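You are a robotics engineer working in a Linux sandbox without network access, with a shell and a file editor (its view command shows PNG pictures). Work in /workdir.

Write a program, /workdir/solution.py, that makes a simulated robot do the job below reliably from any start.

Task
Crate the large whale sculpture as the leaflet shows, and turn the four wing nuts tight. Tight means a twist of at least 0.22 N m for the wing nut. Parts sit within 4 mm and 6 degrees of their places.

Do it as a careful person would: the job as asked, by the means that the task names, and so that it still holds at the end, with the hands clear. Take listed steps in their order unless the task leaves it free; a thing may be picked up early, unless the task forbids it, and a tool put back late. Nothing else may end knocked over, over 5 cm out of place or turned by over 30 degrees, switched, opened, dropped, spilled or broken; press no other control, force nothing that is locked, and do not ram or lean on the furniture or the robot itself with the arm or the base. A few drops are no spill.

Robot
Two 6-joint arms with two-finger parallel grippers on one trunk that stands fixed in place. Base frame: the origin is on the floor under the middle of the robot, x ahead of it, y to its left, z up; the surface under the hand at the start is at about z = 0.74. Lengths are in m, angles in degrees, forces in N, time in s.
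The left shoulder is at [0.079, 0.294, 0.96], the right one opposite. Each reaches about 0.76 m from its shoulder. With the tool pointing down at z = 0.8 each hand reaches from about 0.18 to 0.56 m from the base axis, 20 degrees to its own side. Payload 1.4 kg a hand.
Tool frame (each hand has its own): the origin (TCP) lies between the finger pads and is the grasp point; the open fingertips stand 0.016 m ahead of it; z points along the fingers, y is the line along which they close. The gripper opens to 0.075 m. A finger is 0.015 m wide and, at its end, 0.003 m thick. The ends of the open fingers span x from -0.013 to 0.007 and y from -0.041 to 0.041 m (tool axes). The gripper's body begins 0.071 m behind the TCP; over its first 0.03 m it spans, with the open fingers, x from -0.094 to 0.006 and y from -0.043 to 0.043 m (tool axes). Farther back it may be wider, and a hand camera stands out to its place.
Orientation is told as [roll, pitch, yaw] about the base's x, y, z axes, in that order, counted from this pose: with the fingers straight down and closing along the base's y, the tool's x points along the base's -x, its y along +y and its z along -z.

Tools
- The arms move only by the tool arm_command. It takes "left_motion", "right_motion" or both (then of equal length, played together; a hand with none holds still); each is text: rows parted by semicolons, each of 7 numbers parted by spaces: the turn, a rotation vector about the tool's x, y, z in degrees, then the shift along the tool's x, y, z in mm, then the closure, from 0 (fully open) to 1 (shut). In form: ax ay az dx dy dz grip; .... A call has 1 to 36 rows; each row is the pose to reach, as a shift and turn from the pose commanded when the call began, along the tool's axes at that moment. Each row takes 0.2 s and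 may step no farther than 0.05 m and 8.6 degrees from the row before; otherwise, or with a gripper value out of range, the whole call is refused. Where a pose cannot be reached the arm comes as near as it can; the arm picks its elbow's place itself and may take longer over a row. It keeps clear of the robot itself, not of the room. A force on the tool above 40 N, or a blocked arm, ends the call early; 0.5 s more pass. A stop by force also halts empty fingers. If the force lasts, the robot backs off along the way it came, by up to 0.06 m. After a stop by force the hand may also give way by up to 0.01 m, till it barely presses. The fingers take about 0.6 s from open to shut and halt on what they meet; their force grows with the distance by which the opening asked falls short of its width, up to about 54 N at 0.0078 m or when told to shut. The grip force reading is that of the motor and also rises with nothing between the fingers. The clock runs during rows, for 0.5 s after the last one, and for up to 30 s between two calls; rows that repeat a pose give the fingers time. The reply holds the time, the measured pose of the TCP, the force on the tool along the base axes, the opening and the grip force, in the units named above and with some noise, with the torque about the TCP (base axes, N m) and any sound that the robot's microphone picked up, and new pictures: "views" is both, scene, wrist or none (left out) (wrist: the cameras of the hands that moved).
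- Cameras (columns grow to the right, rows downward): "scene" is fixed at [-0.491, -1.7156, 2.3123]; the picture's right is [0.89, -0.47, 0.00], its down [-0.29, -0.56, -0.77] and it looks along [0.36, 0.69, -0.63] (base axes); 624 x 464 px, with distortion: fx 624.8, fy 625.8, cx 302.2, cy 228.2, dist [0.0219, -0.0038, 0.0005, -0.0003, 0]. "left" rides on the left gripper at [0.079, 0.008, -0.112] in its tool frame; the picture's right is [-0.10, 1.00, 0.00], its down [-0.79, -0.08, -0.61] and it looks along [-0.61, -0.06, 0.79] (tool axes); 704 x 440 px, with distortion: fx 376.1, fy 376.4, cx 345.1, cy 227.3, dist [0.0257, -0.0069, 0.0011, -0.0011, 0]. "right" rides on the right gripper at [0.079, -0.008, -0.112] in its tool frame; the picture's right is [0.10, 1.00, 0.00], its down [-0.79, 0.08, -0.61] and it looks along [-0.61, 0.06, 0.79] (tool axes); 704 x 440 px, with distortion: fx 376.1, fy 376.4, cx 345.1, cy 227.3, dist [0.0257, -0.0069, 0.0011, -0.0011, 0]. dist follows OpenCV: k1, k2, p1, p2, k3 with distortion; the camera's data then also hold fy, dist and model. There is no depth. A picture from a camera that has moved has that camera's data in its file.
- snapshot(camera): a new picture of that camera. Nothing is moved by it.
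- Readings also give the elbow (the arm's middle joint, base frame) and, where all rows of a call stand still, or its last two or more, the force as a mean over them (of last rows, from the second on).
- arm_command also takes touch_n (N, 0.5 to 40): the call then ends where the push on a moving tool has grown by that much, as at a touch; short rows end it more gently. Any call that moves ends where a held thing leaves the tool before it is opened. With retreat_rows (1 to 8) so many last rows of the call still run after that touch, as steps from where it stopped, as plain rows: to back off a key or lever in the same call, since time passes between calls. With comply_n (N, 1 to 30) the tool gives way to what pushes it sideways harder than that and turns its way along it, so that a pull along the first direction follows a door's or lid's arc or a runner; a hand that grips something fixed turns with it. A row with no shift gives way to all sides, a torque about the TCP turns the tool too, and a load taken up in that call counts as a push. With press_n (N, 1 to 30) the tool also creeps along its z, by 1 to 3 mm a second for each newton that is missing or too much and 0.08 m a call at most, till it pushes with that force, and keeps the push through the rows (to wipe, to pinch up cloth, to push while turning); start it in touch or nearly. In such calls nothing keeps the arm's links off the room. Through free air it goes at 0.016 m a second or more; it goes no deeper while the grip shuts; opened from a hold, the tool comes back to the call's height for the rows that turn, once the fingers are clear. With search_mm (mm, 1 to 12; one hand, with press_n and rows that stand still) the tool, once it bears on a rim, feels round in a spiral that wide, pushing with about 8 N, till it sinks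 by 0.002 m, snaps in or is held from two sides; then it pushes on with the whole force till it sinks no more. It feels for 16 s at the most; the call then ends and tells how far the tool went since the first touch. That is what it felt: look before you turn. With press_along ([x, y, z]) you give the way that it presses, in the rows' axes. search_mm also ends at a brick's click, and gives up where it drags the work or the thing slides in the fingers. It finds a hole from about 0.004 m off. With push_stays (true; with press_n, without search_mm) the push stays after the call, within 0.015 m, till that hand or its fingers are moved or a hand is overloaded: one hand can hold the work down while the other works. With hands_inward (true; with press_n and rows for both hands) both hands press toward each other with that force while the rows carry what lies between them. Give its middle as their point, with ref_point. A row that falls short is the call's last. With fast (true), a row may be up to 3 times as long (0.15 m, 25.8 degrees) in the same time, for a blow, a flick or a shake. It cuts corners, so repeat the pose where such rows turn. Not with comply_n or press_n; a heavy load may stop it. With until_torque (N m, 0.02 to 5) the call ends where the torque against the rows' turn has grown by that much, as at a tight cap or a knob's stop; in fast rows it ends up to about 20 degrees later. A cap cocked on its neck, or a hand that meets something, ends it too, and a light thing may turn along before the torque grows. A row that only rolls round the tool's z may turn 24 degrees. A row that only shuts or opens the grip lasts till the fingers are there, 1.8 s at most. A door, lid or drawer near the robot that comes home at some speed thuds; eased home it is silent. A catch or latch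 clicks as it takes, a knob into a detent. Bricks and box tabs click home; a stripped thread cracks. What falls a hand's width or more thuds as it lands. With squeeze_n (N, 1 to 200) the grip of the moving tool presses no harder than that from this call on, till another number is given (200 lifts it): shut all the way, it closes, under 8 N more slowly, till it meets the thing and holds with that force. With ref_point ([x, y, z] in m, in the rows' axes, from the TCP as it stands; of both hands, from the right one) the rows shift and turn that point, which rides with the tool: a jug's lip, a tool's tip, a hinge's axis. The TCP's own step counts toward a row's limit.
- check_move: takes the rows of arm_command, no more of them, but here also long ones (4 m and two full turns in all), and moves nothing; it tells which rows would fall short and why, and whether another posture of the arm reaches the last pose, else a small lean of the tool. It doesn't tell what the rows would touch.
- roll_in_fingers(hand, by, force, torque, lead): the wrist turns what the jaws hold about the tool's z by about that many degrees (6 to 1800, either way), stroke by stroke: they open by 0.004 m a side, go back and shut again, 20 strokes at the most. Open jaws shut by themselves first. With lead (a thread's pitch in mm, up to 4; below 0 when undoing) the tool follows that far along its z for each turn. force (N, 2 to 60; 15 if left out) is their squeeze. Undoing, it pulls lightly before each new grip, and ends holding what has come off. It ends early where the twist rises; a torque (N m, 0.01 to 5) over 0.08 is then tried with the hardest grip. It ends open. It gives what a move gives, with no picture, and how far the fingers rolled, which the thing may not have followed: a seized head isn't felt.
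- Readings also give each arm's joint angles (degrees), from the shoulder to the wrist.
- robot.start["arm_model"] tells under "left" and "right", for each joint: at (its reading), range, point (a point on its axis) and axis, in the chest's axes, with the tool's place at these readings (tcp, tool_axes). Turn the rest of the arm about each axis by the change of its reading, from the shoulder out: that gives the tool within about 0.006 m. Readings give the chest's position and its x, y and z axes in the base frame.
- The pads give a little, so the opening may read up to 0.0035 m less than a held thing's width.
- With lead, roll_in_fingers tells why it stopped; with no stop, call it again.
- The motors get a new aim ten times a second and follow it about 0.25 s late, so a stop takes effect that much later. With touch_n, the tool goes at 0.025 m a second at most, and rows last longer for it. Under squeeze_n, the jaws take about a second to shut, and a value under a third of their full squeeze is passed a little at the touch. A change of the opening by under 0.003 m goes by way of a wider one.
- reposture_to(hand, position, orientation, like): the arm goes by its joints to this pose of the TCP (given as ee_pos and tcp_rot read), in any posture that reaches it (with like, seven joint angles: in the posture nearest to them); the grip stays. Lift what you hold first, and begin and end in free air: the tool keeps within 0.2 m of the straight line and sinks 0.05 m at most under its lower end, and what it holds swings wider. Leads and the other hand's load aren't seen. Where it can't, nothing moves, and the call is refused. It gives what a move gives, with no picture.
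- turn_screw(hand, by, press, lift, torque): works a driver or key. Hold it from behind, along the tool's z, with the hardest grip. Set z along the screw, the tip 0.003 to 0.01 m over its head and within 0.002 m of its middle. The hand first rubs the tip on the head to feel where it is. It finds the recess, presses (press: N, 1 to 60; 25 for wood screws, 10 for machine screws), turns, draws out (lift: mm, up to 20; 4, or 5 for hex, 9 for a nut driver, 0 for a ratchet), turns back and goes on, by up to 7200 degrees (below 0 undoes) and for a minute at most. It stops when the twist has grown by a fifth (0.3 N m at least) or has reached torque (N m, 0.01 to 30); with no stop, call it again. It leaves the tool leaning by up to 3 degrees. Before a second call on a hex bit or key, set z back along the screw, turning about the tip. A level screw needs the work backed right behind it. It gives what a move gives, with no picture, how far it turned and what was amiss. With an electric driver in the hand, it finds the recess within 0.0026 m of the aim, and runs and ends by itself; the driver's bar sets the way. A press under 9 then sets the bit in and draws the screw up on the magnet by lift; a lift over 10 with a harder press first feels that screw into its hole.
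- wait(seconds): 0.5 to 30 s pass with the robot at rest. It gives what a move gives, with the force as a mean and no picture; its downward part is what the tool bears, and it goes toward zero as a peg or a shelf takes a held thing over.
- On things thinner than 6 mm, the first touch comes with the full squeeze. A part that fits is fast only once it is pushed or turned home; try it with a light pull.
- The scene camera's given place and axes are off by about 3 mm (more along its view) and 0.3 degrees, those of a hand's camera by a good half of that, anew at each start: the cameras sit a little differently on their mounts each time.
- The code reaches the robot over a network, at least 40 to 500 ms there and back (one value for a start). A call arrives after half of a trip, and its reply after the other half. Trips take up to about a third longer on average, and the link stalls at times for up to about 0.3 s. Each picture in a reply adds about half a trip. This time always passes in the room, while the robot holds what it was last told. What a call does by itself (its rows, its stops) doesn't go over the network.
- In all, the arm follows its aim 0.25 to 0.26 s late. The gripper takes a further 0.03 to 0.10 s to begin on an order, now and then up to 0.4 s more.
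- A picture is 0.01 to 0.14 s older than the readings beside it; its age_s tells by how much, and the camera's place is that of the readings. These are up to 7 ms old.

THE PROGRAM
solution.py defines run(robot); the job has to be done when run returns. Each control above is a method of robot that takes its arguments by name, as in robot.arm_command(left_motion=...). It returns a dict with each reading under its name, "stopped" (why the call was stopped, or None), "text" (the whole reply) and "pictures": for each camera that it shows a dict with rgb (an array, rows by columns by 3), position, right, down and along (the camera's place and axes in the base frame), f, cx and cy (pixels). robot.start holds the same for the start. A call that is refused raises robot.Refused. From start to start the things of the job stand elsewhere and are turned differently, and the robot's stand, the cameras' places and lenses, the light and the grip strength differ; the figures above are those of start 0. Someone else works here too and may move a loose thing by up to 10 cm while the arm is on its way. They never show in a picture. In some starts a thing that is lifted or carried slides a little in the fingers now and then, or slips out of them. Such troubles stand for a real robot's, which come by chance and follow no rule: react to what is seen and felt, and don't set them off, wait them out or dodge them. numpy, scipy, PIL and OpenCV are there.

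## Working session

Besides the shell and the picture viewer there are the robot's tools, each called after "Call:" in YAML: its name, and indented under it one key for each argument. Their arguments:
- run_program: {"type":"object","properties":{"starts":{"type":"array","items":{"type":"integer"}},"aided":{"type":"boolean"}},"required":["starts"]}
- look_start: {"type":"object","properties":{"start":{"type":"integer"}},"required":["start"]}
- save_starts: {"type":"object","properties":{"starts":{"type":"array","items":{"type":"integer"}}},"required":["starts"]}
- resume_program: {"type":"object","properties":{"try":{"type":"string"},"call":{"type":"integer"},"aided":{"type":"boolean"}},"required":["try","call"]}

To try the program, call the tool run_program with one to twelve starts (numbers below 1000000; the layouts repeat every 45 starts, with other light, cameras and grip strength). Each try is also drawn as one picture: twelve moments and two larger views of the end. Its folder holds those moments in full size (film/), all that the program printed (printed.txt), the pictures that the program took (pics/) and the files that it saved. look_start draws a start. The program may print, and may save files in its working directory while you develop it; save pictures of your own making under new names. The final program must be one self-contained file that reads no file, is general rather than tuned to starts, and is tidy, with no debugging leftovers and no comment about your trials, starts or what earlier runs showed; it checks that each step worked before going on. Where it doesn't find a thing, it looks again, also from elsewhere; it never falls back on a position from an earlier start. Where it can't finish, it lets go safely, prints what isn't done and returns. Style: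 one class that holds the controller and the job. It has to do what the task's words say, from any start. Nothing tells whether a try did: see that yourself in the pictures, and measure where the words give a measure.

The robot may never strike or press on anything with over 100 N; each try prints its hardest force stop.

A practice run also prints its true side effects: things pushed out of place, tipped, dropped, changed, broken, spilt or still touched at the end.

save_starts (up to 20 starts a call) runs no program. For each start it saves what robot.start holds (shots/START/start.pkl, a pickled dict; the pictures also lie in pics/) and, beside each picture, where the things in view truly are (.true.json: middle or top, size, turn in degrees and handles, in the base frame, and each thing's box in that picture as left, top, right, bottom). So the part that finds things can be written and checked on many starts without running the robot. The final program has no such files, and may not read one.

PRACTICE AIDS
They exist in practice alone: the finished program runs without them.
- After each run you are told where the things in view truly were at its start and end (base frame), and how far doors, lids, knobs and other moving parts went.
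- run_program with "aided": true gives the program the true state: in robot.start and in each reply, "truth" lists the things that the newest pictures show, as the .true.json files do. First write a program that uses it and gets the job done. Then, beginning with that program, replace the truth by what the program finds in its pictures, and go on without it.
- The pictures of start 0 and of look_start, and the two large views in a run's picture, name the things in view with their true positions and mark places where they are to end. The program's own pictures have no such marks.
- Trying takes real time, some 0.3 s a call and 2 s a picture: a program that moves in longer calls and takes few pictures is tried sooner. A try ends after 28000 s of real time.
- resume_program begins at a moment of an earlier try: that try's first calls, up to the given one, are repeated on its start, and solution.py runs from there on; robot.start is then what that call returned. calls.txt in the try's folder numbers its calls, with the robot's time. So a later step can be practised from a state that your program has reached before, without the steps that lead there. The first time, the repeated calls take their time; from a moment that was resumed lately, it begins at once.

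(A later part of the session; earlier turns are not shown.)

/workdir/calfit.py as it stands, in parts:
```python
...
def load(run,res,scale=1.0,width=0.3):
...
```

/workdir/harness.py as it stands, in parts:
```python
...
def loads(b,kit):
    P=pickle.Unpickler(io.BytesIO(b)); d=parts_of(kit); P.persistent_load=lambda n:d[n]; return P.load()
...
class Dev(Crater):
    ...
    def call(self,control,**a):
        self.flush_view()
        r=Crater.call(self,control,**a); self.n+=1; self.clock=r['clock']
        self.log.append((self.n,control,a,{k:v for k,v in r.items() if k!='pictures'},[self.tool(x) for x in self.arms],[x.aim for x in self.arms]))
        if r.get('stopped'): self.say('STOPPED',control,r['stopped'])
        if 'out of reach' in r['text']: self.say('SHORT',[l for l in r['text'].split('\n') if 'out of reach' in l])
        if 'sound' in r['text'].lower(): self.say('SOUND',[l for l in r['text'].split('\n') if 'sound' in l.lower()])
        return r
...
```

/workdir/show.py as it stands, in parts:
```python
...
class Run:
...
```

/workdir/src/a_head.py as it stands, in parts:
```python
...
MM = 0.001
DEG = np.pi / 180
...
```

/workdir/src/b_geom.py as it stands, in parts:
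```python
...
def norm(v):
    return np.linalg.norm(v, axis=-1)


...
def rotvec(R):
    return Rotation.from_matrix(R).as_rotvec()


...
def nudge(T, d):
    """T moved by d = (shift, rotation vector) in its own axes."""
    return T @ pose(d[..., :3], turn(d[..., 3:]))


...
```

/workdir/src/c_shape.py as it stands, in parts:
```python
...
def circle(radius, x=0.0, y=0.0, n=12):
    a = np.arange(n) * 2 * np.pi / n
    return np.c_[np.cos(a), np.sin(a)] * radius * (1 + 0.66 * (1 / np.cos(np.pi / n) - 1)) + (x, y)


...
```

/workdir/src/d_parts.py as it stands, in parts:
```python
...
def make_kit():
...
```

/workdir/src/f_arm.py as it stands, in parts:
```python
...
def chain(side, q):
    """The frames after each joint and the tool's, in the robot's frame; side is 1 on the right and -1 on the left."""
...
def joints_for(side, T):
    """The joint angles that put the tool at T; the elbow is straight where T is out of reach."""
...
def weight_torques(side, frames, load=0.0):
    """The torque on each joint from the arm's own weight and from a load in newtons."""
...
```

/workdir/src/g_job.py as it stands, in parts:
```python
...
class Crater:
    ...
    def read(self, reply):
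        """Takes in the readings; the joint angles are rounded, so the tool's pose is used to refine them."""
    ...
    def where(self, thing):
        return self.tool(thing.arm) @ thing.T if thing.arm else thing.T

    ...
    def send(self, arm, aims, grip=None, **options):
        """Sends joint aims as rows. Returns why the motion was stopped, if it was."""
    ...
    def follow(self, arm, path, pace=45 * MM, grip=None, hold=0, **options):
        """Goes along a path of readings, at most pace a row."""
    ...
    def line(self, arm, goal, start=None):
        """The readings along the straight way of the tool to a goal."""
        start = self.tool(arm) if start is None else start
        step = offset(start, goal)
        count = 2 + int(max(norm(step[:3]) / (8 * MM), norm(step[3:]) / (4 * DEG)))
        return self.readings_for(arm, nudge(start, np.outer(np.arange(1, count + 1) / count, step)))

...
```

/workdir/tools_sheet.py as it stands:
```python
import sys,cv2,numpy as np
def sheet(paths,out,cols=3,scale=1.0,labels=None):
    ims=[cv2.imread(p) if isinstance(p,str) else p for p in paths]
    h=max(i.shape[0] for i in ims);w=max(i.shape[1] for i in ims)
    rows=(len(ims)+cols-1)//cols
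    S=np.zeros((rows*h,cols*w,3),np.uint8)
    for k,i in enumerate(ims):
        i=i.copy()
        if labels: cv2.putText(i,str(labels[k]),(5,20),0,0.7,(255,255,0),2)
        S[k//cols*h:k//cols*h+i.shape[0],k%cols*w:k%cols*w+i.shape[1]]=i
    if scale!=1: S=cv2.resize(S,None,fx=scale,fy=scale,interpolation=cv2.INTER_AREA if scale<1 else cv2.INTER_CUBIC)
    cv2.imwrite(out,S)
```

```bash
cd /workdir && awk -F'[][ ]+' '$2>=350 && $2<=400' runs/031_start54/trace.txt | grep "peck\|slat" | cut -c1-130; awk -F'[][ ]+' '$2>=555 && $2<=604' runs/031_start54/trace.txt | grep "peck" | cut -c1-130
```

```text
[351 646]   track right long slat ok share 0.98 seen 200 sur 9 [3.03 1.74 3.25 1.95 0.59 0.16]
[351 646]   track right long slat ok share 0.98 seen 200 sur 9 [3.03 1.74 3.25 1.95 0.59 0.16]
[351 646]   track left long slat ok share 0.92 seen 39 sur 2 [ 0.05  0.24 -0.67  0.12 -0.16 -0.1 ]
[354 650]   track right long slat ok share 0.97 seen 197 sur 2 [-0.11  0.48 -0.04  0.57 -0.05  0.03]
[354 650]   track left long slat ok share 0.91 seen 39 sur 0 [ 0.01  0.01 -0.03  0.02  0.    0.01]
[354 650] peck [0.2 1.6 1.7] [0.2 0.9 1.8] F [-2.  1. -0.] w 7.1
[357 654]   track right long slat ok share 0.97 seen 197 sur 1 [-0.05  0.24 -0.03  0.29  0.33  0.  ]
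[357 654]   track left long slat ok share 0.88 seen 41 sur 0 [ 0.02 -0.   -0.09  0.03  0.01  0.04]
[357 654] peck [-1.1  0.9  5.1] [-1.2  0.5 -1. ] F [ 2. -3.  3.] w 7.1
[360 659]   track right long slat ok share 0.93 seen 196 sur 2 [-0.85  0.23  0.06  0.26  1.25 -0.07]
[360 659]   track left long slat ok share 0.91 seen 41 sur 0 [-0.01 -0.01  0.02  0.01  0.03  0.04]
[360 659] peck [0.5 0.5 1.3] [ 0.5  0.4 -1. ] F [ 1. -2.  3.] w 7.1
[363 664]   track right long slat ok share 0.93 seen 195 sur 1 [-0.19  0.12 -0.28  0.17  0.51 -0.02]
[363 664]   track left long slat ok share 0.95 seen 41 sur 0 [ 0.03 -0.01 -0.1   0.05 -0.02  0.01]
[363 664] peck [0.9 0.7 2.1] [ 0.9  0.4 -1.1] F [ 2. -3.  3.] w 7.1
[366 668]   track right long slat ok share 0.96 seen 197 sur 1 [0.18 0.15 0.02 0.18 0.02 0.01]
[366 668]   track left long slat ok share 0.78 seen 46 sur 2 [ 0.04 -0.04 -0.15  0.08  0.    0.05]
[366 668] peck [-4.9 -1.9  6.3] [-5.1 -1.5 -3.3] F [ 2. -2.  1.] w 7.1
[369 673]   track right long slat ok share 0.94 seen 195 sur 0 [-0.09  0.13  0.02  0.1  -0.11 -0.02]
[369 673]   track left long slat ok share 0.81 seen 48 sur 1 [ 0.09 -0.   -0.31  0.08 -0.06  0.  ]
[369 673] peck [-2.7  0.8  0.4] [-2.9  0.  -7.9] F [-1.  1.  0.] w 7.1
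[374 678]   track right long slat ok share 0.93 seen 197 sur 3 [-0.03  0.17  0.32  0.28  0.15  0.07]
[374 678]   track left long slat ok share 0.78 seen 50 sur 2 [ 0.09  0.01 -0.23  0.04 -0.09 -0.07]
[374 678] peck [ 2.  -1.7  6.5] [ 2.  -0.3  6.6] F [-2.  2. -1.] w 7.1
[377 683]   track right long slat ok share 0.93 seen 199 sur 1 [ 0.2   0.08  0.35  0.04 -0.44  0.03]
[377 683]   track left long slat ok share 0.71 seen 48 sur 1 [ 0.07  0.02 -0.12  0.01 -0.09 -0.1 ]
[377 683] peck [-2.6 -0.5 -0.2] [-2.7 -0.9  2.5] F [ 1. -1.  3.] w 7.1
[380 688]   track right long slat ok share 0.92 seen 199 sur 1 [ 0.41  0.13 -0.06  0.07 -0.59  0.08]
[380 688]   track left long slat ok share 0.77 seen 51 sur 1 [ 0.13  0.01 -0.28  0.03 -0.1  -0.06]
[380 688] peck [-1.1 -1.2 -0.5] [-1.1 -1.3  1.9] F [ 1. -1.  3.] w 7.1
[383 693]   track right long slat ok share 0.92 seen 196 sur 1 [ 0.41  0.03  0.06  0.03 -0.05  0.02]
[383 693]   track left long slat ok share 0.78 seen 49 sur 1 [ 0.06 -0.02 -0.15  0.06 -0.07 -0.04]
[383 693] peck [ 4.5  1.6 -4.3] [4.3 0.5 3. ] F [ 1. -1.  0.] w 7.1
[386 697]   track right long slat ok share 0.91 seen 193 sur 2 [ 0.14 -0.1  -0.47 -0.03  0.6  -0.03]
[386 697]   track left long slat ok share 0.71 seen 51 sur 1 [ 0.04 -0.03 -0.22  0.03  0.    0.08]
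[386 697] peck [  5.1   1.5 -11.3] [ 4.8  1.5 -0.5] F [ 2. -3.  2.] w 7.1
[389 702]   track right long slat ok share 0.92 seen 194 sur 2 [-0.46  0.08  0.56  0.03 -0.16  0.03]
[389 702]   track left long slat ok share 0.70 seen 54 sur 1 [ 0.04  0.01 -0.23  0.05 -0.03  0.03]
[389 702] peck [ 2.2 -2.3 -8.4] [ 2.1 -2.1 -0.1] F [-1.  1. -0.] w 7.1
[393 707]   track right long slat ok share 0.93 seen 197 sur 2 [-0.31  0.2   0.09  0.08  0.04 -0.05]
[393 707]   track left long slat ok share 0.72 seen 53 sur 0 [ 0.03  0.02 -0.13  0.08 -0.03 -0.  ]
[393 707] peck [ 1.5 -0.2  0.1] [ 1.4 -0.4  2.7] F [ 2. -2. -0.] w 7.1
[396 712]   track right long slat ok share 0.93 seen 195 sur 1 [ 0.43  0.06 -0.01  0.02  0.04 -0.02]
[396 712]   track left long slat ok share 0.71 seen 53 sur 0 [ 0.05 -0.02 -0.17  0.01 -0.03  0.01]
[396 712] peck [-2.6 -0.5  2. ] [-2.7 -0.6 -6.6] F [ 2. -2.  0.] w 7.1
[399 716]   track right long slat ok share 0.93 seen 193 sur 5 [-0.97  0.12  0.71  0.02 -0.14  0.06]
[399 716]   track left long slat ok share 0.75 seen 54 sur 1 [ 0.07 -0.01 -0.18  0.   -0.07 -0.04]
[399 716] peck [ 1.5 -0.2 -0.1] [ 1.4 -1.2 -6.4] F [-1.  2. -0.] w 7.1
[559 1005] peck [-1.8  2.9  1.7] [-1.8  1.8  2.9] F [ 2. -2.  0.] w 7.1
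[562 1010] peck [-1.2 -0.8 -0.2] [-1.3 -1.6  4.3] F [ 1. -1.  3.] w 7.1
[565 1014] peck [ 1.2 -1.3 -0.2] [ 1.2 -1.4  4.4] F [ 1. -1.  3.] w 7.1
[568 1019] peck [ 3.7 -0.2 -1.2] [3.6 0.9 5.7] F [ 2. -1.  3.] w 7.1
[571 1024] peck [-0.4  0.8 -0.2] [-0.4  0.5  4.5] F [ 1. -1.  3.] w 7.1
[574 1028] peck [-0.2  0.5 -0.3] [-0.3  0.   2.2] F [ 1. -2.  3.] w 7.1
[578 1032] peck [ 0.7 -0.2  0.7] [ 0.7 -0.3  1.5] F [ 1. -2. -0.] w 7.1
[581 1037] peck [-3.8 -1.3  7.1] [-4.  -1.  -2.1] F [ 2. -3.  1.] w 7.1
[584 1042] peck [-3.9 -0.7  5.9] [-4.  -0.8 -2.2] F [-1.  1.  0.] w 7.1
[587 1046] peck [-4.  -0.1  7.2] [-4.2 -0.7 -2.4] F [-1.  1.  1.] w 7.1
[590 1051] peck [-4.2  0.2  7.2] [-4.5 -0.9 -2.4] F [-1.  1.  1.] w 7.1
[593 1056] peck [-4.   0.2  7.5] [-4.3 -0.8 -2.3] F [-1.  1.  1.] w 7.1
[597 1060] peck [-0.1 -2.1  9.5] [-0.1 -1.5  9.2] F [-1.  2. -1.] w 7.1
[600 1064] peck [-0.9 -1.8  2.4] [-1.  -2.   7.8] F [ 1. -1. -0.] w 7.1
[603 1069] peck [ 0.4 -0.1 -0.5] [ 0.4 -1.   4.3] F [ 2. -2.  1.] w 7.1
```

```bash
cd /workdir && cat > t_fr.py <<'E'
from show import *
kit=make_kit()
for d in sorted(glob.glob('runs/031_*')):
    log,_=H.loads(open(d+'/log.pkl','rb').read(),kit)
    for k,(name,side) in enumerate((('left',-1),('right',1))):
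        rows=[];prev=None;paim=None
        for i,(n,c,args,r,tools,aims) in enumerate(log[:-1]):
            q=np.radians(np.delete(r[name+'_joint angles'],2))
            m=args.get(name+'_motion')
            if m and prev is not None and not r['stopped'] and norm(r[name+'_wrist_force'])<4.5:
                R=np.array([[float(x) for x in s.split()] for s in m.split(';')])
                if len(R)>=4:
                    A=joints_for(side,nudge(aims[k],np.c_[R[:,3:6]*MM,R[:,:3]*DEG]))
                    tq=weight_torques(side,chain(side,q))
                    last=A[-1]-A[-3]; mono=(np.sign(A[-1]-A[-2])==np.sign(last))
                    rows.append(np.array([A[-1]-q,np.where(mono&(np.abs(last)>1.2*DEG),np.sign(last),np.nan),tq]))
            prev=q
        X=np.array(rows); out=[]
        for j in range(6):
            ok=~np.isnan(X[:,1,j])
            if ok.sum()<6: out.append('      -       '); continue
            B=np.c_[X[ok,1,j],np.ones(ok.sum())]; c=np.linalg.lstsq(B,X[ok,0,j],rcond=None)[0]; e=X[ok,0,j]-B@c
            out.append('%.2f %+.2f ±%.2f'%(*(c/DEG),e.std()/DEG))
        print(d[-2:],name[0],len(X),' | '.join(out))
E
python t_fr.py
```

```text
45 l 17 0.20 -0.01 ±0.14 | 0.45 +0.10 ±0.24 | 0.46 -0.03 ±0.47 |       -        |       -        | 0.31 -0.11 ±0.10
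45 r 16 0.28 +0.03 ±0.25 | 0.49 +0.01 ±0.30 | 0.66 -0.30 ±0.44 | 0.16 +0.21 ±0.28 |       -        | 0.28 +0.01 ±0.26
46 l 9 0.13 -0.12 ±0.17 | 0.59 +0.17 ±0.22 | 0.69 -0.17 ±0.27 |       -        |       -        | 0.28 -0.12 ±0.16
46 r 37 0.17 -0.00 ±0.16 | 0.61 -0.13 ±0.26 | 0.51 +0.13 ±0.42 | 0.25 -0.15 ±0.33 |       -        | 0.32 -0.06 ±0.21
47 l 8 0.22 +0.03 ±0.20 | 0.58 +0.14 ±0.20 |       -        |       -        |       -        | 0.42 +0.06 ±0.19
47 r 24 0.20 +0.05 ±0.15 | 0.66 +0.06 ±0.25 | 0.48 -0.15 ±0.26 | 0.24 +0.07 ±0.20 |       -        | 0.39 +0.07 ±0.16
48 l 76 0.27 -0.12 ±0.36 | 0.48 +0.47 ±0.59 | 0.77 -0.53 ±1.10 | 0.38 +0.03 ±0.73 | 0.45 -0.04 ±0.37 | 0.26 +0.04 ±0.27
48 r 108 0.17 +0.01 ±0.14 | 0.55 +0.04 ±0.25 | 0.29 +0.13 ±0.30 | 0.32 -0.12 ±0.25 | 0.51 -0.08 ±0.19 | 0.38 +0.01 ±0.20
49 l 11 0.28 +0.01 ±0.14 | 0.48 +0.22 ±0.21 | 0.59 -0.36 ±0.20 |       -        |       -        | 0.39 -0.06 ±0.17
49 r 40 0.23 -0.16 ±0.09 | 0.78 -0.08 ±0.29 | 0.53 -0.14 ±0.33 | 0.36 -0.09 ±0.28 |       -        | 0.34 -0.13 ±0.15
50 l 12 0.24 -0.02 ±0.13 | 0.51 +0.11 ±0.16 | 0.31 -0.16 ±0.25 |       -        |       -        | 0.37 +0.05 ±0.16
50 r 14 0.13 +0.03 ±0.19 | 0.47 +0.16 ±0.23 | 0.34 -0.16 ±0.44 |       -        |       -        | 0.32 +0.04 ±0.20
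52 l 18 0.13 -0.01 ±0.13 | 0.37 +0.12 ±0.27 | 0.46 -0.30 ±0.30 | 0.48 +0.03 ±0.29 |       -        |       -       
52 r 15 0.25 +0.07 ±0.17 | 0.59 +0.13 ±0.30 | 0.40 +0.07 ±0.30 | 0.54 +0.27 ±0.24 |       -        | 0.46 -0.07 ±0.22
54 l 150 0.15 +0.07 ±0.11 | 0.56 +0.17 ±0.36 | 0.50 -0.35 ±0.41 | 0.33 -0.09 ±0.30 | 0.30 +0.08 ±0.28 | 0.31 +0.00 ±0.16
54 r 58 0.30 +0.04 ±0.19 | 0.57 +0.09 ±0.25 | 0.33 -0.10 ±0.28 | 0.28 -0.03 ±0.32 | 0.39 +0.07 ±0.24 | 0.32 +0.08 ±0.21
56 l 36 0.13 +0.03 ±0.05 | 0.68 -0.08 ±0.31 | 0.35 -0.01 ±0.37 | 0.17 -0.06 ±0.36 | 0.31 +0.05 ±0.18 | 0.37 +0.07 ±0.15
56 r 18 0.18 -0.03 ±0.10 | 0.66 +0.02 ±0.22 | 0.45 -0.11 ±0.28 | 0.30 +0.21 ±0.18 |       -        | 0.39 +0.06 ±0.12
59 l 8 0.20 +0.07 ±0.14 | 0.36 +0.08 ±0.23 |       -        |       -        |       -        | 0.31 +0.13 ±0.11
59 r 27 0.31 -0.01 ±0.23 | 0.52 +0.11 ±0.23 | 0.26 -0.01 ±0.19 | 0.21 -0.04 ±0.22 |       -        | 0.36 -0.02 ±0.21
60 l 12 0.37 -0.06 ±0.15 | 0.45 +0.16 ±0.16 | 0.44 -0.12 ±0.21 | 0.27 -0.01 ±0.10 |       -        | 0.31 -0.07 ±0.14
60 r 16 0.23 +0.05 ±0.21 | 0.59 +0.06 ±0.16 | 0.41 -0.03 ±0.21 |       -        |       -        | 0.41 +0.16 ±0.25
66 l 14 0.28 -0.08 ±0.28 | 0.52 +0.20 ±0.22 | 0.58 -0.34 ±0.16 |       -        |       -        | 0.43 -0.12 ±0.21
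66 r 13 0.16 -0.02 ±0.14 | 0.42 +0.01 ±0.39 | 0.30 +0.07 ±0.96 |       -        |       -        | 0.33 -0.04 ±0.17
```

```bash
cd /workdir && cat > t_aim.py <<'E'
from show import *
R=Run(sys.argv[1]); a,b=map(int,sys.argv[2].split('-')); name=sys.argv[3]; k=int(name=='right'); side=2*k-1
np.set_printoptions(precision=2,suppress=True,linewidth=220)
pq=None
for n,c,args,r,tools,aims in R.log:
    q=np.radians(np.delete(r[name+'_joint angles'],2))
    m=args.get(name+'_motion')
    if a<=n<=b and m:
        Rw=np.array([[float(x) for x in s.split()] for s in m.split(';')])
        if len(Rw)>1 or np.abs(Rw[:,:6]).max()>0:
            A=joints_for(side,nudge(aims[k],np.c_[Rw[:,3:6]*MM,Rw[:,:3]*DEG]))
            print(n,len(Rw),'q',q/DEG,'dq',(q-pq)/DEG,'lead',(A[-1]-q)/DEG,'F',r[name+'_wrist_force'],r['stopped'] or '', 'SHORT' if 'out of reach' in r['text'] else '')
            if 'rows' in sys.argv:
                for x in A: print('          ',(x-q)/DEG)
    pq=q
E
python t_aim.py 031_start54 349-399 left; python t_aim.py 031_start54 381-384 left rows
```

```text
349 25 q [ 50.5  46.6  54.6  72.9  83.  -40.5] dq [ 26.1  23.  -66.   43.2 -14.1 -71.7] lead [ 0.3   0.08  0.66 -0.62  0.12  0.03] F [0.8, -0.7, 0.2]  
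352 4 q [ 49.9  47.8  57.3  71.2  80.7 -41.4] dq [-0.7  1.2  2.6 -1.7 -2.3 -0.9] lead [-0.1   0.74 -0.18 -0.07 -0.27 -0.41] F [-2.2, 1.7, -0.1]  
355 9 q [ 49.2  46.4  59.8  69.   79.  -41.7] dq [-0.7 -1.4  2.5 -2.2 -1.7 -0.3] lead [-0.19  0.17  0.42 -0.93 -0.36 -0.39] F [2.4, -3.2, 2.7]  
358 9 q [ 48.9  46.4  60.2  68.7  78.4 -41.8] dq [-0.3  0.   0.4 -0.3 -0.6 -0.1] lead [-0.06  1.18  0.15 -0.72 -0.25 -0.44] F [1.1, -2.3, 3.0]  
361 9 q [ 48.7  45.7  61.4  67.8  77.7 -42.1] dq [-0.2 -0.7  1.2 -0.9 -0.7 -0.3] lead [-0.2   0.06  0.39 -1.25 -0.63 -0.22] F [3.2, -2.6, 2.4]  
364 9 q [ 48.4  45.4  61.9  66.2  76.7 -42. ] dq [-0.3 -0.2  0.4 -1.6 -1.   0.1] lead [ 0.    0.14  0.23 -0.04 -0.13  0.11] F [0.9, -2.6, 1.6]  
367 9 q [ 48.4  45.6  62.6  66.1  76.5 -42.3] dq [ 0.   0.3  0.7 -0.1 -0.2 -0.3] lead [ 0.    0.92 -0.28  0.09 -0.13 -0.23] F [-0.3, -0.1, 0.4]  
370 4 q [ 48.4  45.8  59.6  69.5  76.4 -42.5] dq [ 0.   0.2 -3.   3.4 -0.1 -0.2] lead [-0.   -0.71 -0.65  0.12 -0.03 -0.03] F [-1.6, 1.8, -2.2]  
371 1 q [ 48.8  46.4  58.4  70.5  78.2 -41.9] dq [ 0.4  0.6 -1.2  1.   1.8  0.6] lead [ 0.28  1.53 -1.41  0.75  0.03  0.06] F [-1.2, 1.7, -0.6]  
375 9 q [ 49.5  49.4  54.6  72.9  78.8 -41.8] dq [ 0.7  2.8 -3.8  2.2  0.6  0.1] lead [ 0.18  1.34 -0.04  0.31  0.5   0.09] F [1.8, 0.1, 3.4]  
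378 9 q [ 49.2  50.   53.7  73.8  79.1 -41.8] dq [-0.3  0.6 -0.9  1.   0.3  0. ] lead [-0.01  1.21  0.11  0.18  0.58 -0.46] F [1.6, -1.3, 3.7]  
381 9 q [ 49.4  49.9  54.1  74.6  79.8 -42.1] dq [ 0.2 -0.1  0.4  0.8  0.7 -0.2] lead [ 0.21  0.23 -0.34 -0.03  0.35 -0.13] F [-0.3, -1.4, 0.8]  
384 9 q [ 49.4  50.2  54.7  74.   79.9 -41.8] dq [ 0.   0.3  0.6 -0.6  0.1  0.3] lead [-0.15 -0.09  0.35 -1.58 -1.12 -0.31] F [1.8, -2.8, 1.9]  
387 9 q [ 49.1  51.2  52.5  74.8  79.5 -42. ] dq [-0.3  1.  -2.2  0.8 -0.4 -0.2] lead [-0.01  0.66 -0.01  0.02 -0.23 -0.28] F [-0.5, 1.1, 0.6]  
390 4 q [ 49.   52.   48.4  78.8  79.5 -42.1] dq [-0.1  0.8 -4.1  4.   0.  -0.1] lead [ 0.09  0.72 -1.38  0.61 -0.24 -0.18] F [-4.4, 4.3, -1.9]  
391 4 q [ 48.8  49.2  54.8  73.4  78.4 -42.2] dq [-0.2 -2.8  6.4 -5.4 -1.1 -0.1] lead [-0.08 -0.82 -0.08 -0.25 -0.54 -0.06] F [1.0, -1.3, -0.4]  
394 9 q [ 48.3  46.7  60.2  68.2  76.5 -42.4] dq [-0.5 -2.5  5.4 -5.2 -1.9 -0.2] lead [-0.01 -0.14 -0.87  0.55 -0.27 -0.3 ] F [0.6, -2.3, -0.1]  
397 9 q [ 48.5  46.6  60.6  68.5  77.1 -42.7] dq [ 0.2 -0.1  0.3  0.3  0.6 -0.3] lead [ 0.19  1.18 -0.95  0.61  0.48  0.37] F [-1.5, 1.6, 0.2]  
381 9 q [ 49.4  49.9  54.1  74.6  79.8 -42.1] dq [ 0.2 -0.1  0.4  0.8  0.7 -0.2] lead [ 0.21  0.23 -0.34 -0.03  0.35 -0.13] F [-0.3, -1.4, 0.8]  
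           [-0.21  1.33 -2.58  0.61 -0.56 -0.15]
           [ 0.21  0.13 -3.18  2.51  0.33 -0.13]
           [ 0.21  0.11 -2.14  1.65  0.33 -0.13]
           [ 0.21  0.09 -1.7   1.22  0.33 -0.13]
           [ 0.21  0.08 -1.27  0.81  0.33 -0.13]
           [ 0.21  0.13 -0.92  0.49  0.33 -0.13]
           [ 0.21  0.19 -0.57  0.17  0.34 -0.13]
           [ 0.21  0.23 -0.34 -0.03  0.35 -0.13]
           [ 0.21  0.23 -0.34 -0.03  0.35 -0.13]
384 9 q [ 49.4  50.2  54.7  74.   79.9 -41.8] dq [ 0.   0.3  0.6 -0.6  0.1  0.3] lead [-0.15 -0.09  0.35 -1.58 -1.12 -0.31] F [1.8, -2.8, 1.9]  
           [ 0.21 -0.07 -1.3   1.25  0.02 -0.42]
           [ 0.75  2.79 -5.02  2.71  0.42  0.53]
           [ 0.19  1.28 -3.44  1.48 -0.3  -0.04]
           [ 0.11  0.88 -2.48  0.7  -0.51 -0.11]
           [ 0.02  0.49 -1.55 -0.07 -0.72 -0.17]
           [-0.04  0.27 -0.83 -0.64 -0.87 -0.23]
           [-0.11  0.05 -0.12 -1.21 -1.02 -0.28]
           [-0.15 -0.09  0.35 -1.58 -1.12 -0.31]
           [-0.15 -0.09  0.35 -1.58 -1.12 -0.31]
```

```bash
cd /workdir && cat > solution.py <<'E'
import sys
sys.path.insert(0,'/workdir')
from harness import *
def run(robot):
    J=Dev(robot); out=[]
    arm=J.right
    for q0 in (np.radians([25,10,95,70,90,20]),np.radians([20,35,55,72,80,-30])):
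        J.follow(arm,[q0],30*MM)
        seq=list(np.arange(0,1.31,0.1))+list(np.arange(1.2,-1.31,-0.1))+list(np.arange(-1.2,1.01,0.2))+[-1,1,-1,1,-0.6,0.6,-0.6,0.6,0]
        for a in seq:
            J.send(arm,[q0+a*DEG]); out.append((a,(arm.q-q0)/DEG,J.clock,arm.force,arm.torque))
            if abs(abs(a)-1.3)<0.01:
                J.call('wait',seconds=2); out.append((a,(arm.q-q0)/DEG,J.clock,arm.force,arm.torque))
    pickle.dump(out,open('hyst.pkl','wb'))
E
```

```text
(no output)
```

Call:
run_program:
  starts: [54,49,8]

```text
start 54: the program ran to its end; ended at 115 s after 128 calls; force stops 0; side effects: none; picture: runs/032_start54/film.png
truly, at the start (base frame, m): foam cradle middle [0.531, 0.186, 0.758], turned 92.0 degrees; foam cradle middle [0.584, -0.004, 0.758], turned 114.0 degrees; large whale sculpture middle [0.566, 0.338, 0.761], turned -106.0 degrees; corner post middle [0.262, -0.18, 0.787], turned 165.0 degrees; corner post middle [0.527, -0.163, 0.787], turned 78.0 degrees; corner post middle [0.41, -0.261, 0.787], turned -178.0 degrees; corner post middle [0.653, -0.266, 0.787], turned 35.0 degrees; long slat middle [0.334, 0.231, 0.768], turned 9.0 degrees; long slat middle [0.339, 0.198, 0.768], turned 9.0 degrees; long slat middle [0.344, 0.164, 0.768], turned 9.0 degrees; long slat middle [0.35, 0.13, 0.768], turned 9.0 degrees; short slat middle [0.329, 0.414, 0.768], turned 17.0 degrees; short slat middle [0.338, 0.381, 0.768], turned 17.0 degrees; short slat middle [0.348, 0.349, 0.768], turned 17.0 degrees; short slat middle [0.358, 0.316, 0.768], turned 17.0 degrees; crate lid middle [0.383, -0.475, 0.756], turned 171.0 degrees
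truly, at the end (base frame, m): foam cradle middle [0.531, 0.186, 0.758], turned 92.0 degrees; foam cradle middle [0.584, -0.004, 0.758], turned 114.0 degrees; large whale sculpture middle [0.566, 0.338, 0.761], turned -106.0 degrees; corner post middle [0.262, -0.18, 0.787], turned 165.0 degrees; corner post middle [0.527, -0.163, 0.787], turned 78.0 degrees; corner post middle [0.41, -0.261, 0.787], turned -178.0 degrees; corner post middle [0.653, -0.266, 0.787], turned 35.0 degrees; long slat middle [0.334, 0.231, 0.768], turned 9.0 degrees; long slat middle [0.339, 0.198, 0.768], turned 9.0 degrees; long slat middle [0.344, 0.164, 0.768], turned 9.0 degrees; long slat middle [0.35, 0.13, 0.768], turned 9.0 degrees; short slat middle [0.329, 0.414, 0.768], turned 17.0 degrees; short slat middle [0.338, 0.381, 0.768], turned 17.0 degrees; short slat middle [0.348, 0.349, 0.768], turned 17.0 degrees; short slat middle [0.358, 0.316, 0.768], turned 17.0 degrees; crate lid middle [0.383, -0.475, 0.756], turned 171.0 degrees

start 49: the program ran to its end; ended at 146 s after 128 calls; force stops 0; side effects: none; picture: runs/032_start49/film.png
truly, at the start (base frame, m): foam cradle middle [0.639, -0.202, 0.758], turned -104.0 degrees; foam cradle middle [0.52, -0.288, 0.758], turned 167.0 degrees; large whale sculpture middle [0.675, 0.162, 0.761], turned 12.0 degrees; corner post middle [0.379, -0.366, 0.787], turned -31.0 degrees; corner post middle [0.44, -0.274, 0.787], turned 110.0 degrees; corner post middle [0.677, -0.116, 0.787], turned -80.0 degrees; corner post middle [0.694, 0.028, 0.787], turned 25.0 degrees; long slat middle [0.455, 0.228, 0.768], turned -2.0 degrees; long slat middle [0.454, 0.194, 0.768], turned -2.0 degrees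; long slat middle [0.453, 0.16, 0.768], turned -2.0 degrees; long slat middle [0.451, 0.126, 0.768], turned -2.0 degrees; short slat middle [0.417, 0.43, 0.768], turned 3.0 degrees; short slat middle [0.419, 0.396, 0.768], turned 3.0 degrees; short slat middle [0.421, 0.362, 0.768], turned 3.0 degrees; short slat middle [0.423, 0.328, 0.768], turned 3.0 degrees; crate lid middle [0.572, -0.478, 0.756], turned 2.0 degrees
truly, at the end (base frame, m): foam cradle middle [0.639, -0.202, 0.758], turned -104.0 degrees; foam cradle middle [0.52, -0.288, 0.758], turned 167.0 degrees; large whale sculpture middle [0.675, 0.162, 0.761], turned 12.0 degrees; corner post middle [0.379, -0.366, 0.787], turned -31.0 degrees; corner post middle [0.44, -0.274, 0.787], turned 110.0 degrees; corner post middle [0.677, -0.116, 0.787], turned -80.0 degrees; corner post middle [0.694, 0.028, 0.787], turned 25.0 degrees; long slat middle [0.455, 0.228, 0.768], turned -2.0 degrees; long slat middle [0.454, 0.194, 0.768], turned -2.0 degrees; long slat middle [0.453, 0.16, 0.768], turned -2.0 degrees; long slat middle [0.451, 0.126, 0.768], turned -2.0 degrees; short slat middle [0.417, 0.43, 0.768], turned 3.0 degrees; short slat middle [0.419, 0.396, 0.768], turned 3.0 degrees; short slat middle [0.421, 0.362, 0.768], turned 3.0 degrees; short slat middle [0.423, 0.328, 0.768], turned 3.0 degrees; crate lid middle [0.572, -0.478, 0.756], turned 2.0 degrees

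start 8: the program ran to its end; ended at 144 s after 128 calls; force stops 0; side effects: none; picture: runs/032_start8/film.png
truly, at the start (base frame, m): foam cradle middle [0.561, 0.03, 0.758], turned 168.0 degrees; foam cradle middle [0.53, -0.169, 0.758], turned 77.0 degrees; large whale sculpture middle [0.601, 0.342, 0.761], turned -160.0 degrees; corner post middle [0.434, -0.201, 0.787], turned -114.0 degrees; corner post middle [0.34, -0.238, 0.787], turned 93.0 degrees; corner post middle [0.579, -0.341, 0.787], turned -77.0 degrees; corner post middle [0.61, -0.145, 0.787], turned 56.0 degrees; long slat middle [0.323, 0.275, 0.768], turned 0.0 degrees; long slat middle [0.323, 0.241, 0.768], turned 0.0 degrees; long slat middle [0.323, 0.207, 0.768], turned 0.0 degrees; long slat middle [0.323, 0.173, 0.768], turned 0.0 degrees; short slat middle [0.411, 0.459, 0.768], turned -5.0 degrees; short slat middle [0.408, 0.425, 0.768], turned -5.0 degrees; short slat middle [0.406, 0.392, 0.768], turned -5.0 degrees; short slat middle [0.403, 0.358, 0.768], turned -5.0 degrees; crate lid middle [0.369, -0.463, 0.756], turned -179.0 degrees
truly, at the end (base frame, m): foam cradle middle [0.561, 0.03, 0.758], turned 168.0 degrees; foam cradle middle [0.53, -0.169, 0.758], turned 77.0 degrees; large whale sculpture middle [0.601, 0.342, 0.761], turned -160.0 degrees; corner post middle [0.434, -0.201, 0.787], turned -114.0 degrees; corner post middle [0.34, -0.238, 0.787], turned 93.0 degrees; corner post middle [0.579, -0.341, 0.787], turned -77.0 degrees; corner post middle [0.61, -0.145, 0.787], turned 56.0 degrees; long slat middle [0.323, 0.275, 0.768], turned 0.0 degrees; long slat middle [0.323, 0.241, 0.768], turned 0.0 degrees; long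 slat middle [0.323, 0.207, 0.768], turned 0.0 degrees; long slat middle [0.323, 0.173, 0.768], turned 0.0 degrees; short slat middle [0.411, 0.459, 0.768], turned -5.0 degrees; short slat middle [0.408, 0.425, 0.768], turned -5.0 degrees; short slat middle [0.406, 0.392, 0.768], turned -5.0 degrees; short slat middle [0.403, 0.358, 0.768], turned -5.0 degrees; crate lid middle [0.369, -0.463, 0.756], turned -179.0 degrees
```

```bash
cd /workdir && python -c "import matplotlib" 2>&1; cat > t_hy.py <<'E'
from dev import *
ims=[]
for s in ('54','49','8'):
    o=pickle.load(open(f'runs/032_start{s}/hyst.pkl','rb')); n=len(o)//2
    for part in (o[:n],o[n:]):
        for j in range(6):
            im=np.full((200,200,3),255,np.uint8); cv2.line(im,(0,200),(200,0),(200,200,200)); cv2.line(im,(100,0),(100,200),(200,200,200)); cv2.line(im,(0,100),(200,100),(200,200,200))
            P=np.array([(100+x[0]*70,100-x[1][j]*70) for x in part])
            cv2.polylines(im,[(P[:-9]*8).astype(np.int32)],False,(255,0,0),1,cv2.LINE_AA,3)
            for p in P[:-9]: cv2.circle(im,tuple(p.astype(int)),1,(255,0,0),-1)
            for p in P[-9:]: cv2.circle(im,tuple(p.astype(int)),2,(0,0,255),-1)
            ims.append(im)
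sheet(ims,'tmp/a.png',6,1,['']*len(ims))
E
python t_hy.py
```

```text
Traceback (most recent call last):
  File "<string>", line 1, in <module>
    import matplotlib
ModuleNotFoundError: No module named 'matplotlib'
```

View /workdir/tmp/a.png

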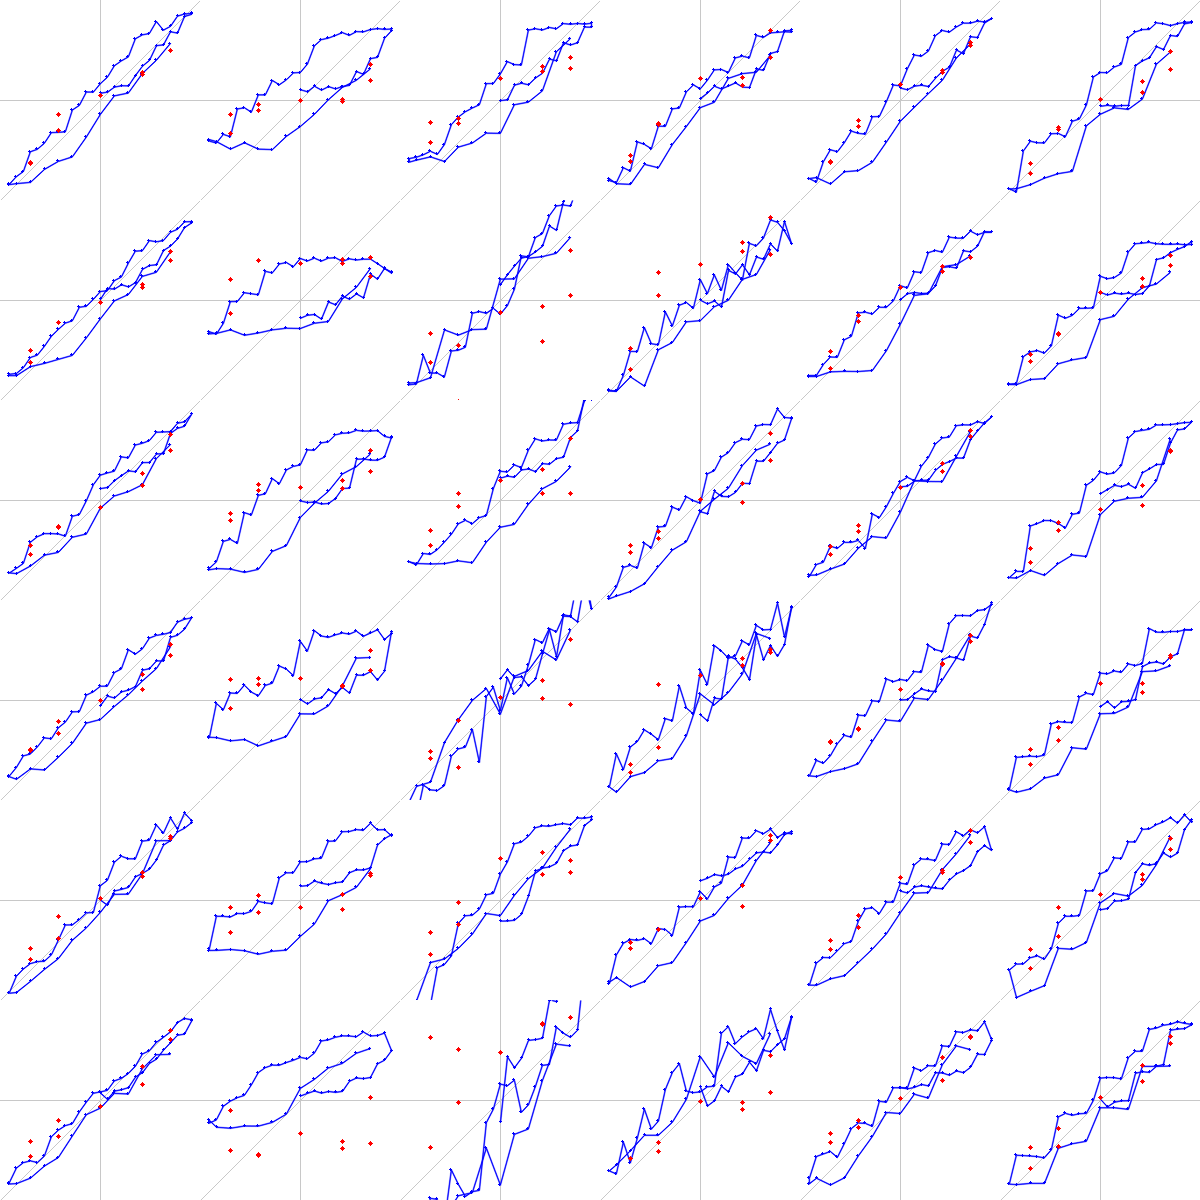

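```bash
cd /workdir && cat > t_hy2.py <<'E'
from dev import *
o=pickle.load(open(f'runs/032_start49/hyst.pkl','rb')); n=len(o)//2
np.set_printoptions(precision=2,suppress=True,linewidth=220)
q0=np.radians([20,35,55,72,80,-30])
for a,q,c,F,Tq in o[n:]:
    A=chain(1,q0+a*DEG)[6]; B=chain(1,q0+q*DEG)[6]
    print('%5.2f'%a,q-a,((B[:3,3]-A[:3,3])/MM).round(1),(rotvec(B[:3,:3]@A[:3,:3].T)/DEG),F,'%.1f'%c)
E
python t_hy2.py | head -60
```

```text
 0.00 [-0.07  0.01  0.31 -0.21  0.01 -0.09] [ 0.2 -0.7 -1.5] [-0.07  0.09  0.  ] [-3.  -1.1 -1.4] 76.3
 0.10 [-0.04 -0.15  0.34 -0.39 -0.09 -0.12] [ 0.5  0.1 -0.3] [ 0.12 -0.19  0.1 ] [1.8 0.4 0.1] 77.4
 0.20 [-0.16 -0.18  0.13 -0.17 -0.11 -0.31] [ 0.7 -1.   0.8] [ 0.1  -0.25  0.16] [-0.6 -0.1  0.4] 78.4
 0.30 [-0.18 -0.26  0.04 -0.28 -0.14 -0.32] [ 1.4 -0.8  2. ] [ 0.23 -0.51  0.16] [-1.8 -0.9 -0.4] 79.4
 0.40 [-0.25 -0.25 -0.19  0.23 -0.26 -0.41] [ 0.2 -1.5  2.7] [ 0.22 -0.21  0.21] [-3.5 -0.6 -1.1] 80.5
 0.50 [-0.3  -0.4  -0.2   0.09 -0.37 -0.49] [ 0.8 -1.4  4. ] [ 0.41 -0.48  0.27] [ 0.3 -0.4  0.5] 81.5
 0.60 [-0.17 -0.41  0.07 -0.13 -0.02 -0.12] [ 0.7 -1.2  2.9] [ 0.16 -0.48 -0.05] [-0.6 -0.5  0.5] 82.5
 0.70 [-0.24 -0.6   0.31 -0.4  -0.07 -0.16] [ 1.1 -1.5  3.2] [ 0.27 -0.66 -0.07] [1.7 0.1 1.2] 83.6
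 0.80 [-0.23 -0.44 -0.18  0.13 -0.19 -0.25] [ 0.4 -1.4  4.1] [ 0.29 -0.45  0.06] [-0.7  0.   0.4] 84.6
 0.90 [-0.34 -0.54  0.32 -0.32 -0.33 -0.38] [ 0.9 -1.7  2.7] [ 0.41 -0.48  0.11] [ 1.3 -0.3  0.6] 85.7
 1.00 [-0.1  -0.59  0.2  -0.21 -0.08 -0.38] [ 0.4 -0.7  3.5] [ 0.22 -0.62  0.28] [-0.4 -0.5  0.4] 86.7
 1.10 [-0.17 -0.81  0.62 -0.47 -0.21 -0.43] [ 0.2 -1.   3.3] [ 0.34 -0.65  0.3 ] [3.7 0.4 1.8] 87.8
 1.20 [-0.18 -0.78  0.72 -0.4  -0.12 -0.19] [-0.4 -1.5  2.6] [ 0.24 -0.43  0.03] [-0.7  0.4 -0.8] 89.0
 1.30 [-0.12 -0.32  0.01  0.03  0.1  -0.3 ] [ 0.4 -1.4  2.3] [-0.04 -0.36  0.14] [-3.6 -2.  -1.2] 90.1
 1.30 [-0.12 -0.34  0.    0.02  0.07 -0.29] [ 0.4 -1.3  2.5] [ 0.   -0.39  0.14] [-2.44 -1.09 -1.06] 92.9
 1.20 [-0.04 -0.33  0.49 -0.29  0.1  -0.19] [-0.1 -0.8  0.2] [-0.07 -0.2   0.12] [-0.3  0.1  0.1] 94.0
 1.10 [ 0.02 -0.09  0.02  0.29  0.19 -0.12] [-1.  -0.9  0.4] [-0.27  0.12  0.08] [-2.7 -1.4 -2.1] 95.0
 1.00 [-0.03 -0.04  0.2   0.01  0.21 -0.02] [-0.4 -1.1 -0.7] [-0.25  0.09 -0.07] [-1.6 -0.2 -0.5] 96.1
 0.90 [0.05 0.02 0.31 0.11 0.31 0.07] [-1.2 -1.  -1.7] [-0.42  0.31 -0.1 ] [-0.7 -0.7 -1.1] 97.2
 0.80 [0.13 0.19 0.18 0.27 0.41 0.18] [-1.6 -0.7 -2.4] [-0.57  0.5  -0.15] [-1.9 -0.7 -1.1] 98.2
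 0.70 [0.19 0.25 0.33 0.09 0.4  0.33] [-1.6 -0.  -3.5] [-0.53  0.57 -0.23] [-0.8 -1.1 -0.5] 99.3
 0.60 [ 0.14  0.36  0.22  0.25  0.1  -0.07] [-1.8  0.1 -3.9] [-0.4   0.73  0.18] [-0.6  0.4 -0.7] 100.3
 0.50 [ 0.16  0.44  0.37  0.14  0.23 -0.  ] [-1.7 -0.  -5.2] [-0.54  0.81  0.1 ] [-0.8 -0.3 -1.3] 101.3
 0.40 [0.32 0.5  0.1  0.2  0.39 0.12] [-1.5  1.  -4.4] [-0.61  0.66  0.1 ] [4.1 1.3 1.1] 102.4
 0.30 [ 0.15  0.62 -0.1   0.41  0.1   0.1 ] [-1.4  0.5 -4.4] [-0.39  0.86  0.03] [1.9 1.4 0.8] 103.4
 0.20 [ 0.2   0.8  -0.11  0.58  0.21  0.22] [-2.1  0.4 -5.9] [-0.59  1.18 -0.07] [-1.4 -0.4 -2.1] 104.5
 0.10 [0.11 0.6  0.22 0.13 0.18 0.28] [-1.2  0.1 -5.8] [-0.43  0.91 -0.21] [2.4 1.6 0.7] 105.5
-0.00 [ 0.2   0.84 -0.15  0.43  0.3   0.39] [-1.3  0.6 -6. ] [-0.57  1.06 -0.25] [-1.4 -0.4 -1.5] 106.5
-0.10 [ 0.22  0.45  0.29 -0.09  0.37  0.18] [-0.6  0.7 -4.9] [-0.51  0.54 -0.06] [2.4 0.7 0.7] 107.6
-0.20 [0.28 0.65 0.26 0.09 0.51 0.3 ] [-1.2  0.5 -6.3] [-0.72  0.85 -0.16] [-3.1 -1.7 -1.1] 108.7
-0.30 [ 0.14  0.79 -0.58  0.51  0.28  0.35] [-0.1  0.5 -3.5] [-0.41  0.67 -0.28] [0.6 2.  1. ] 109.8
-0.40 [ 0.24  0.65 -0.01  0.11  0.4   0.09] [-0.3  0.7 -5. ] [-0.58  0.59  0.03] [-1.   0.3 -0.2] 110.8
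-0.50 [ 0.19  0.72 -0.17  0.24  0.28  0.19] [-0.4  0.7 -4.9] [-0.47  0.71 -0.07] [1.1 1.7 1.4] 111.8
-0.60 [ 0.21  0.67 -0.09  0.04  0.39  0.3 ] [ 0.2  0.8 -4.7] [-0.48  0.54 -0.2 ] [3.  0.9 1.5] 112.9
-0.70 [ 0.15  0.82 -0.1   0.22  0.17  0.37] [-0.5  0.8 -6. ] [-0.38  0.94 -0.24] [ 1.   0.9 -0.2] 113.9
-0.80 [ 0.27  1.02 -0.42  0.38  0.3   0.02] [-0.   1.3 -6.1] [-0.59  0.84  0.15] [-2.8 -0.6 -3.1] 114.9
-0.90 [ 0.24  1.   -0.39  0.31  0.28  0.1 ] [ 0.2  1.3 -6. ] [-0.53  0.82  0.05] [0.8 1.4 0.8] 116.0
-1.00 [ 0.23  1.11 -0.28  0.34  0.21  0.2 ] [-0.3  1.4 -7.4] [-0.51  1.1  -0.03] [-0.8  0.6 -2.2] 117.0
-1.10 [ 0.31  0.97 -0.11  0.11  0.2   0.3 ] [-0.2  2.1 -7. ] [-0.42  0.94 -0.04] [1.3 1.  1.3] 118.1
-1.20 [ 0.24  1.16 -0.48  0.44  0.34  0.39] [-0.   1.3 -6.9] [-0.56  1.06 -0.24] [-0.2  0.3 -1.6] 119.1
-1.30 [ 0.22  0.77 -0.15  0.06  0.22  0.03] [ 0.4  1.4 -5.3] [-0.41  0.58  0.11] [3.3 1.3 1.3] 120.2
-1.30 [ 0.21  0.77 -0.14  0.06  0.22  0.02] [ 0.4  1.3 -5.4] [-0.41  0.6   0.11] [2.12 0.93 0.87] 123.0
-1.20 [ 0.07  0.67 -0.03 -0.11  0.11 -0.11] [ 1.   0.6 -4.9] [-0.3   0.43  0.14] [-1.7 -0.3 -0.4] 124.2
-1.00 [ 0.02  0.42 -0.17 -0.09 -0.02 -0.26] [ 1.2  0.5 -2.3] [-0.11  0.09  0.27] [2.4 1.  1.6] 125.3
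-0.80 [-0.19  0.24  0.2  -0.23 -0.17 -0.31] [ 1.1 -1.  -2.7] [0.   0.17 0.15] [-0.7 -0.4 -0.2] 126.4
-0.60 [-0.21 -0.05  0.33 -0.26 -0.3  -0.46] [ 0.6 -1.  -1. ] [ 0.15 -0.02  0.32] [1.5 0.5 0.4] 127.5
-0.40 [-0.21 -0.18  0.4  -0.43 -0.18 -0.28] [ 1.  -1.1 -0.3] [ 0.17 -0.22  0.1 ] [ 0.  -0.2  0.3] 128.5
-0.20 [-0.12 -0.31  0.37 -0.3  -0.08 -0.5 ] [ 0.5 -1.   0.8] [ 0.04 -0.34  0.36] [-1.5 -1.4  0.7] 129.5
-0.00 [-0.27 -0.19 -0.19  0.09 -0.3  -0.19] [ 0.7 -1.3  2.4] [ 0.32 -0.23 -0.  ] [-1.5 -0.2  0.1] 130.6
 0.20 [-0.29 -0.39  0.14 -0.26 -0.17 -0.38] [ 1.3 -1.7  2.5] [ 0.24 -0.53  0.13] [2.  0.6 1.8] 131.6
 0.40 [-0.32 -0.48  0.03 -0.29 -0.39 -0.49] [ 1.6 -1.2  3.7] [ 0.5  -0.69  0.26] [-0.3  0.5  0.1] 132.6
 0.60 [-0.32 -0.39  0.1  -0.22 -0.31 -0.19] [ 1.1 -1.5  2.6] [ 0.42 -0.42 -0.06] [1.8 0.  0.8] 133.9
 0.80 [-0.35 -0.2  -0.22  0.16 -0.2  -0.38] [ 1.  -2.2  2.5] [ 0.2  -0.27  0.07] [ 0.2  0.  -0.3] 135.0
 1.00 [-0.24 -0.39  0.   -0.11 -0.06 -0.5 ] [ 1.2 -1.7  2.9] [ 0.14 -0.57  0.26] [2.1 0.5 1.4] 136.1
-1.00 [0.29 1.29 0.26 0.09 0.4  0.08] [ -0.6   1.1 -11.4] [-0.87  1.44  0.08] [-2.3 -1.  -1.6] 137.2
 1.00 [-0.37 -0.29 -1.07 -0.27 -0.16 -0.37] [ 5.3 -0.8  7.4] [ 0.65 -1.56  0.03] [-3.5 -2.1 -0.2] 138.2
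-1.00 [ 0.28  0.88  0.16 -0.04  0.39  0.29] [-0.2  1.3 -7.6] [-0.6   0.91 -0.12] [4.7 1.7 1.2] 139.5
 1.00 [-0.2  -0.58 -0.13 -0.32 -0.08 -0.4 ] [ 2.2 -0.9  5.1] [ 0.36 -1.03  0.2 ] [ 0.1 -1.1 -0.3] 140.5
-0.60 [ 0.13  0.82  0.31 -0.08  0.19  0.21] [-0.3  0.5 -7.8] [-0.47  0.99 -0.13] [-3.3 -1.3 -0.9] 141.7
 0.60 [-0.24 -0.39 -0.58 -0.01 -0.08 -0.49] [ 2.5 -1.2  5.8] [ 0.32 -1.02  0.25] [-0.7  0.  -0.3] 142.8
```

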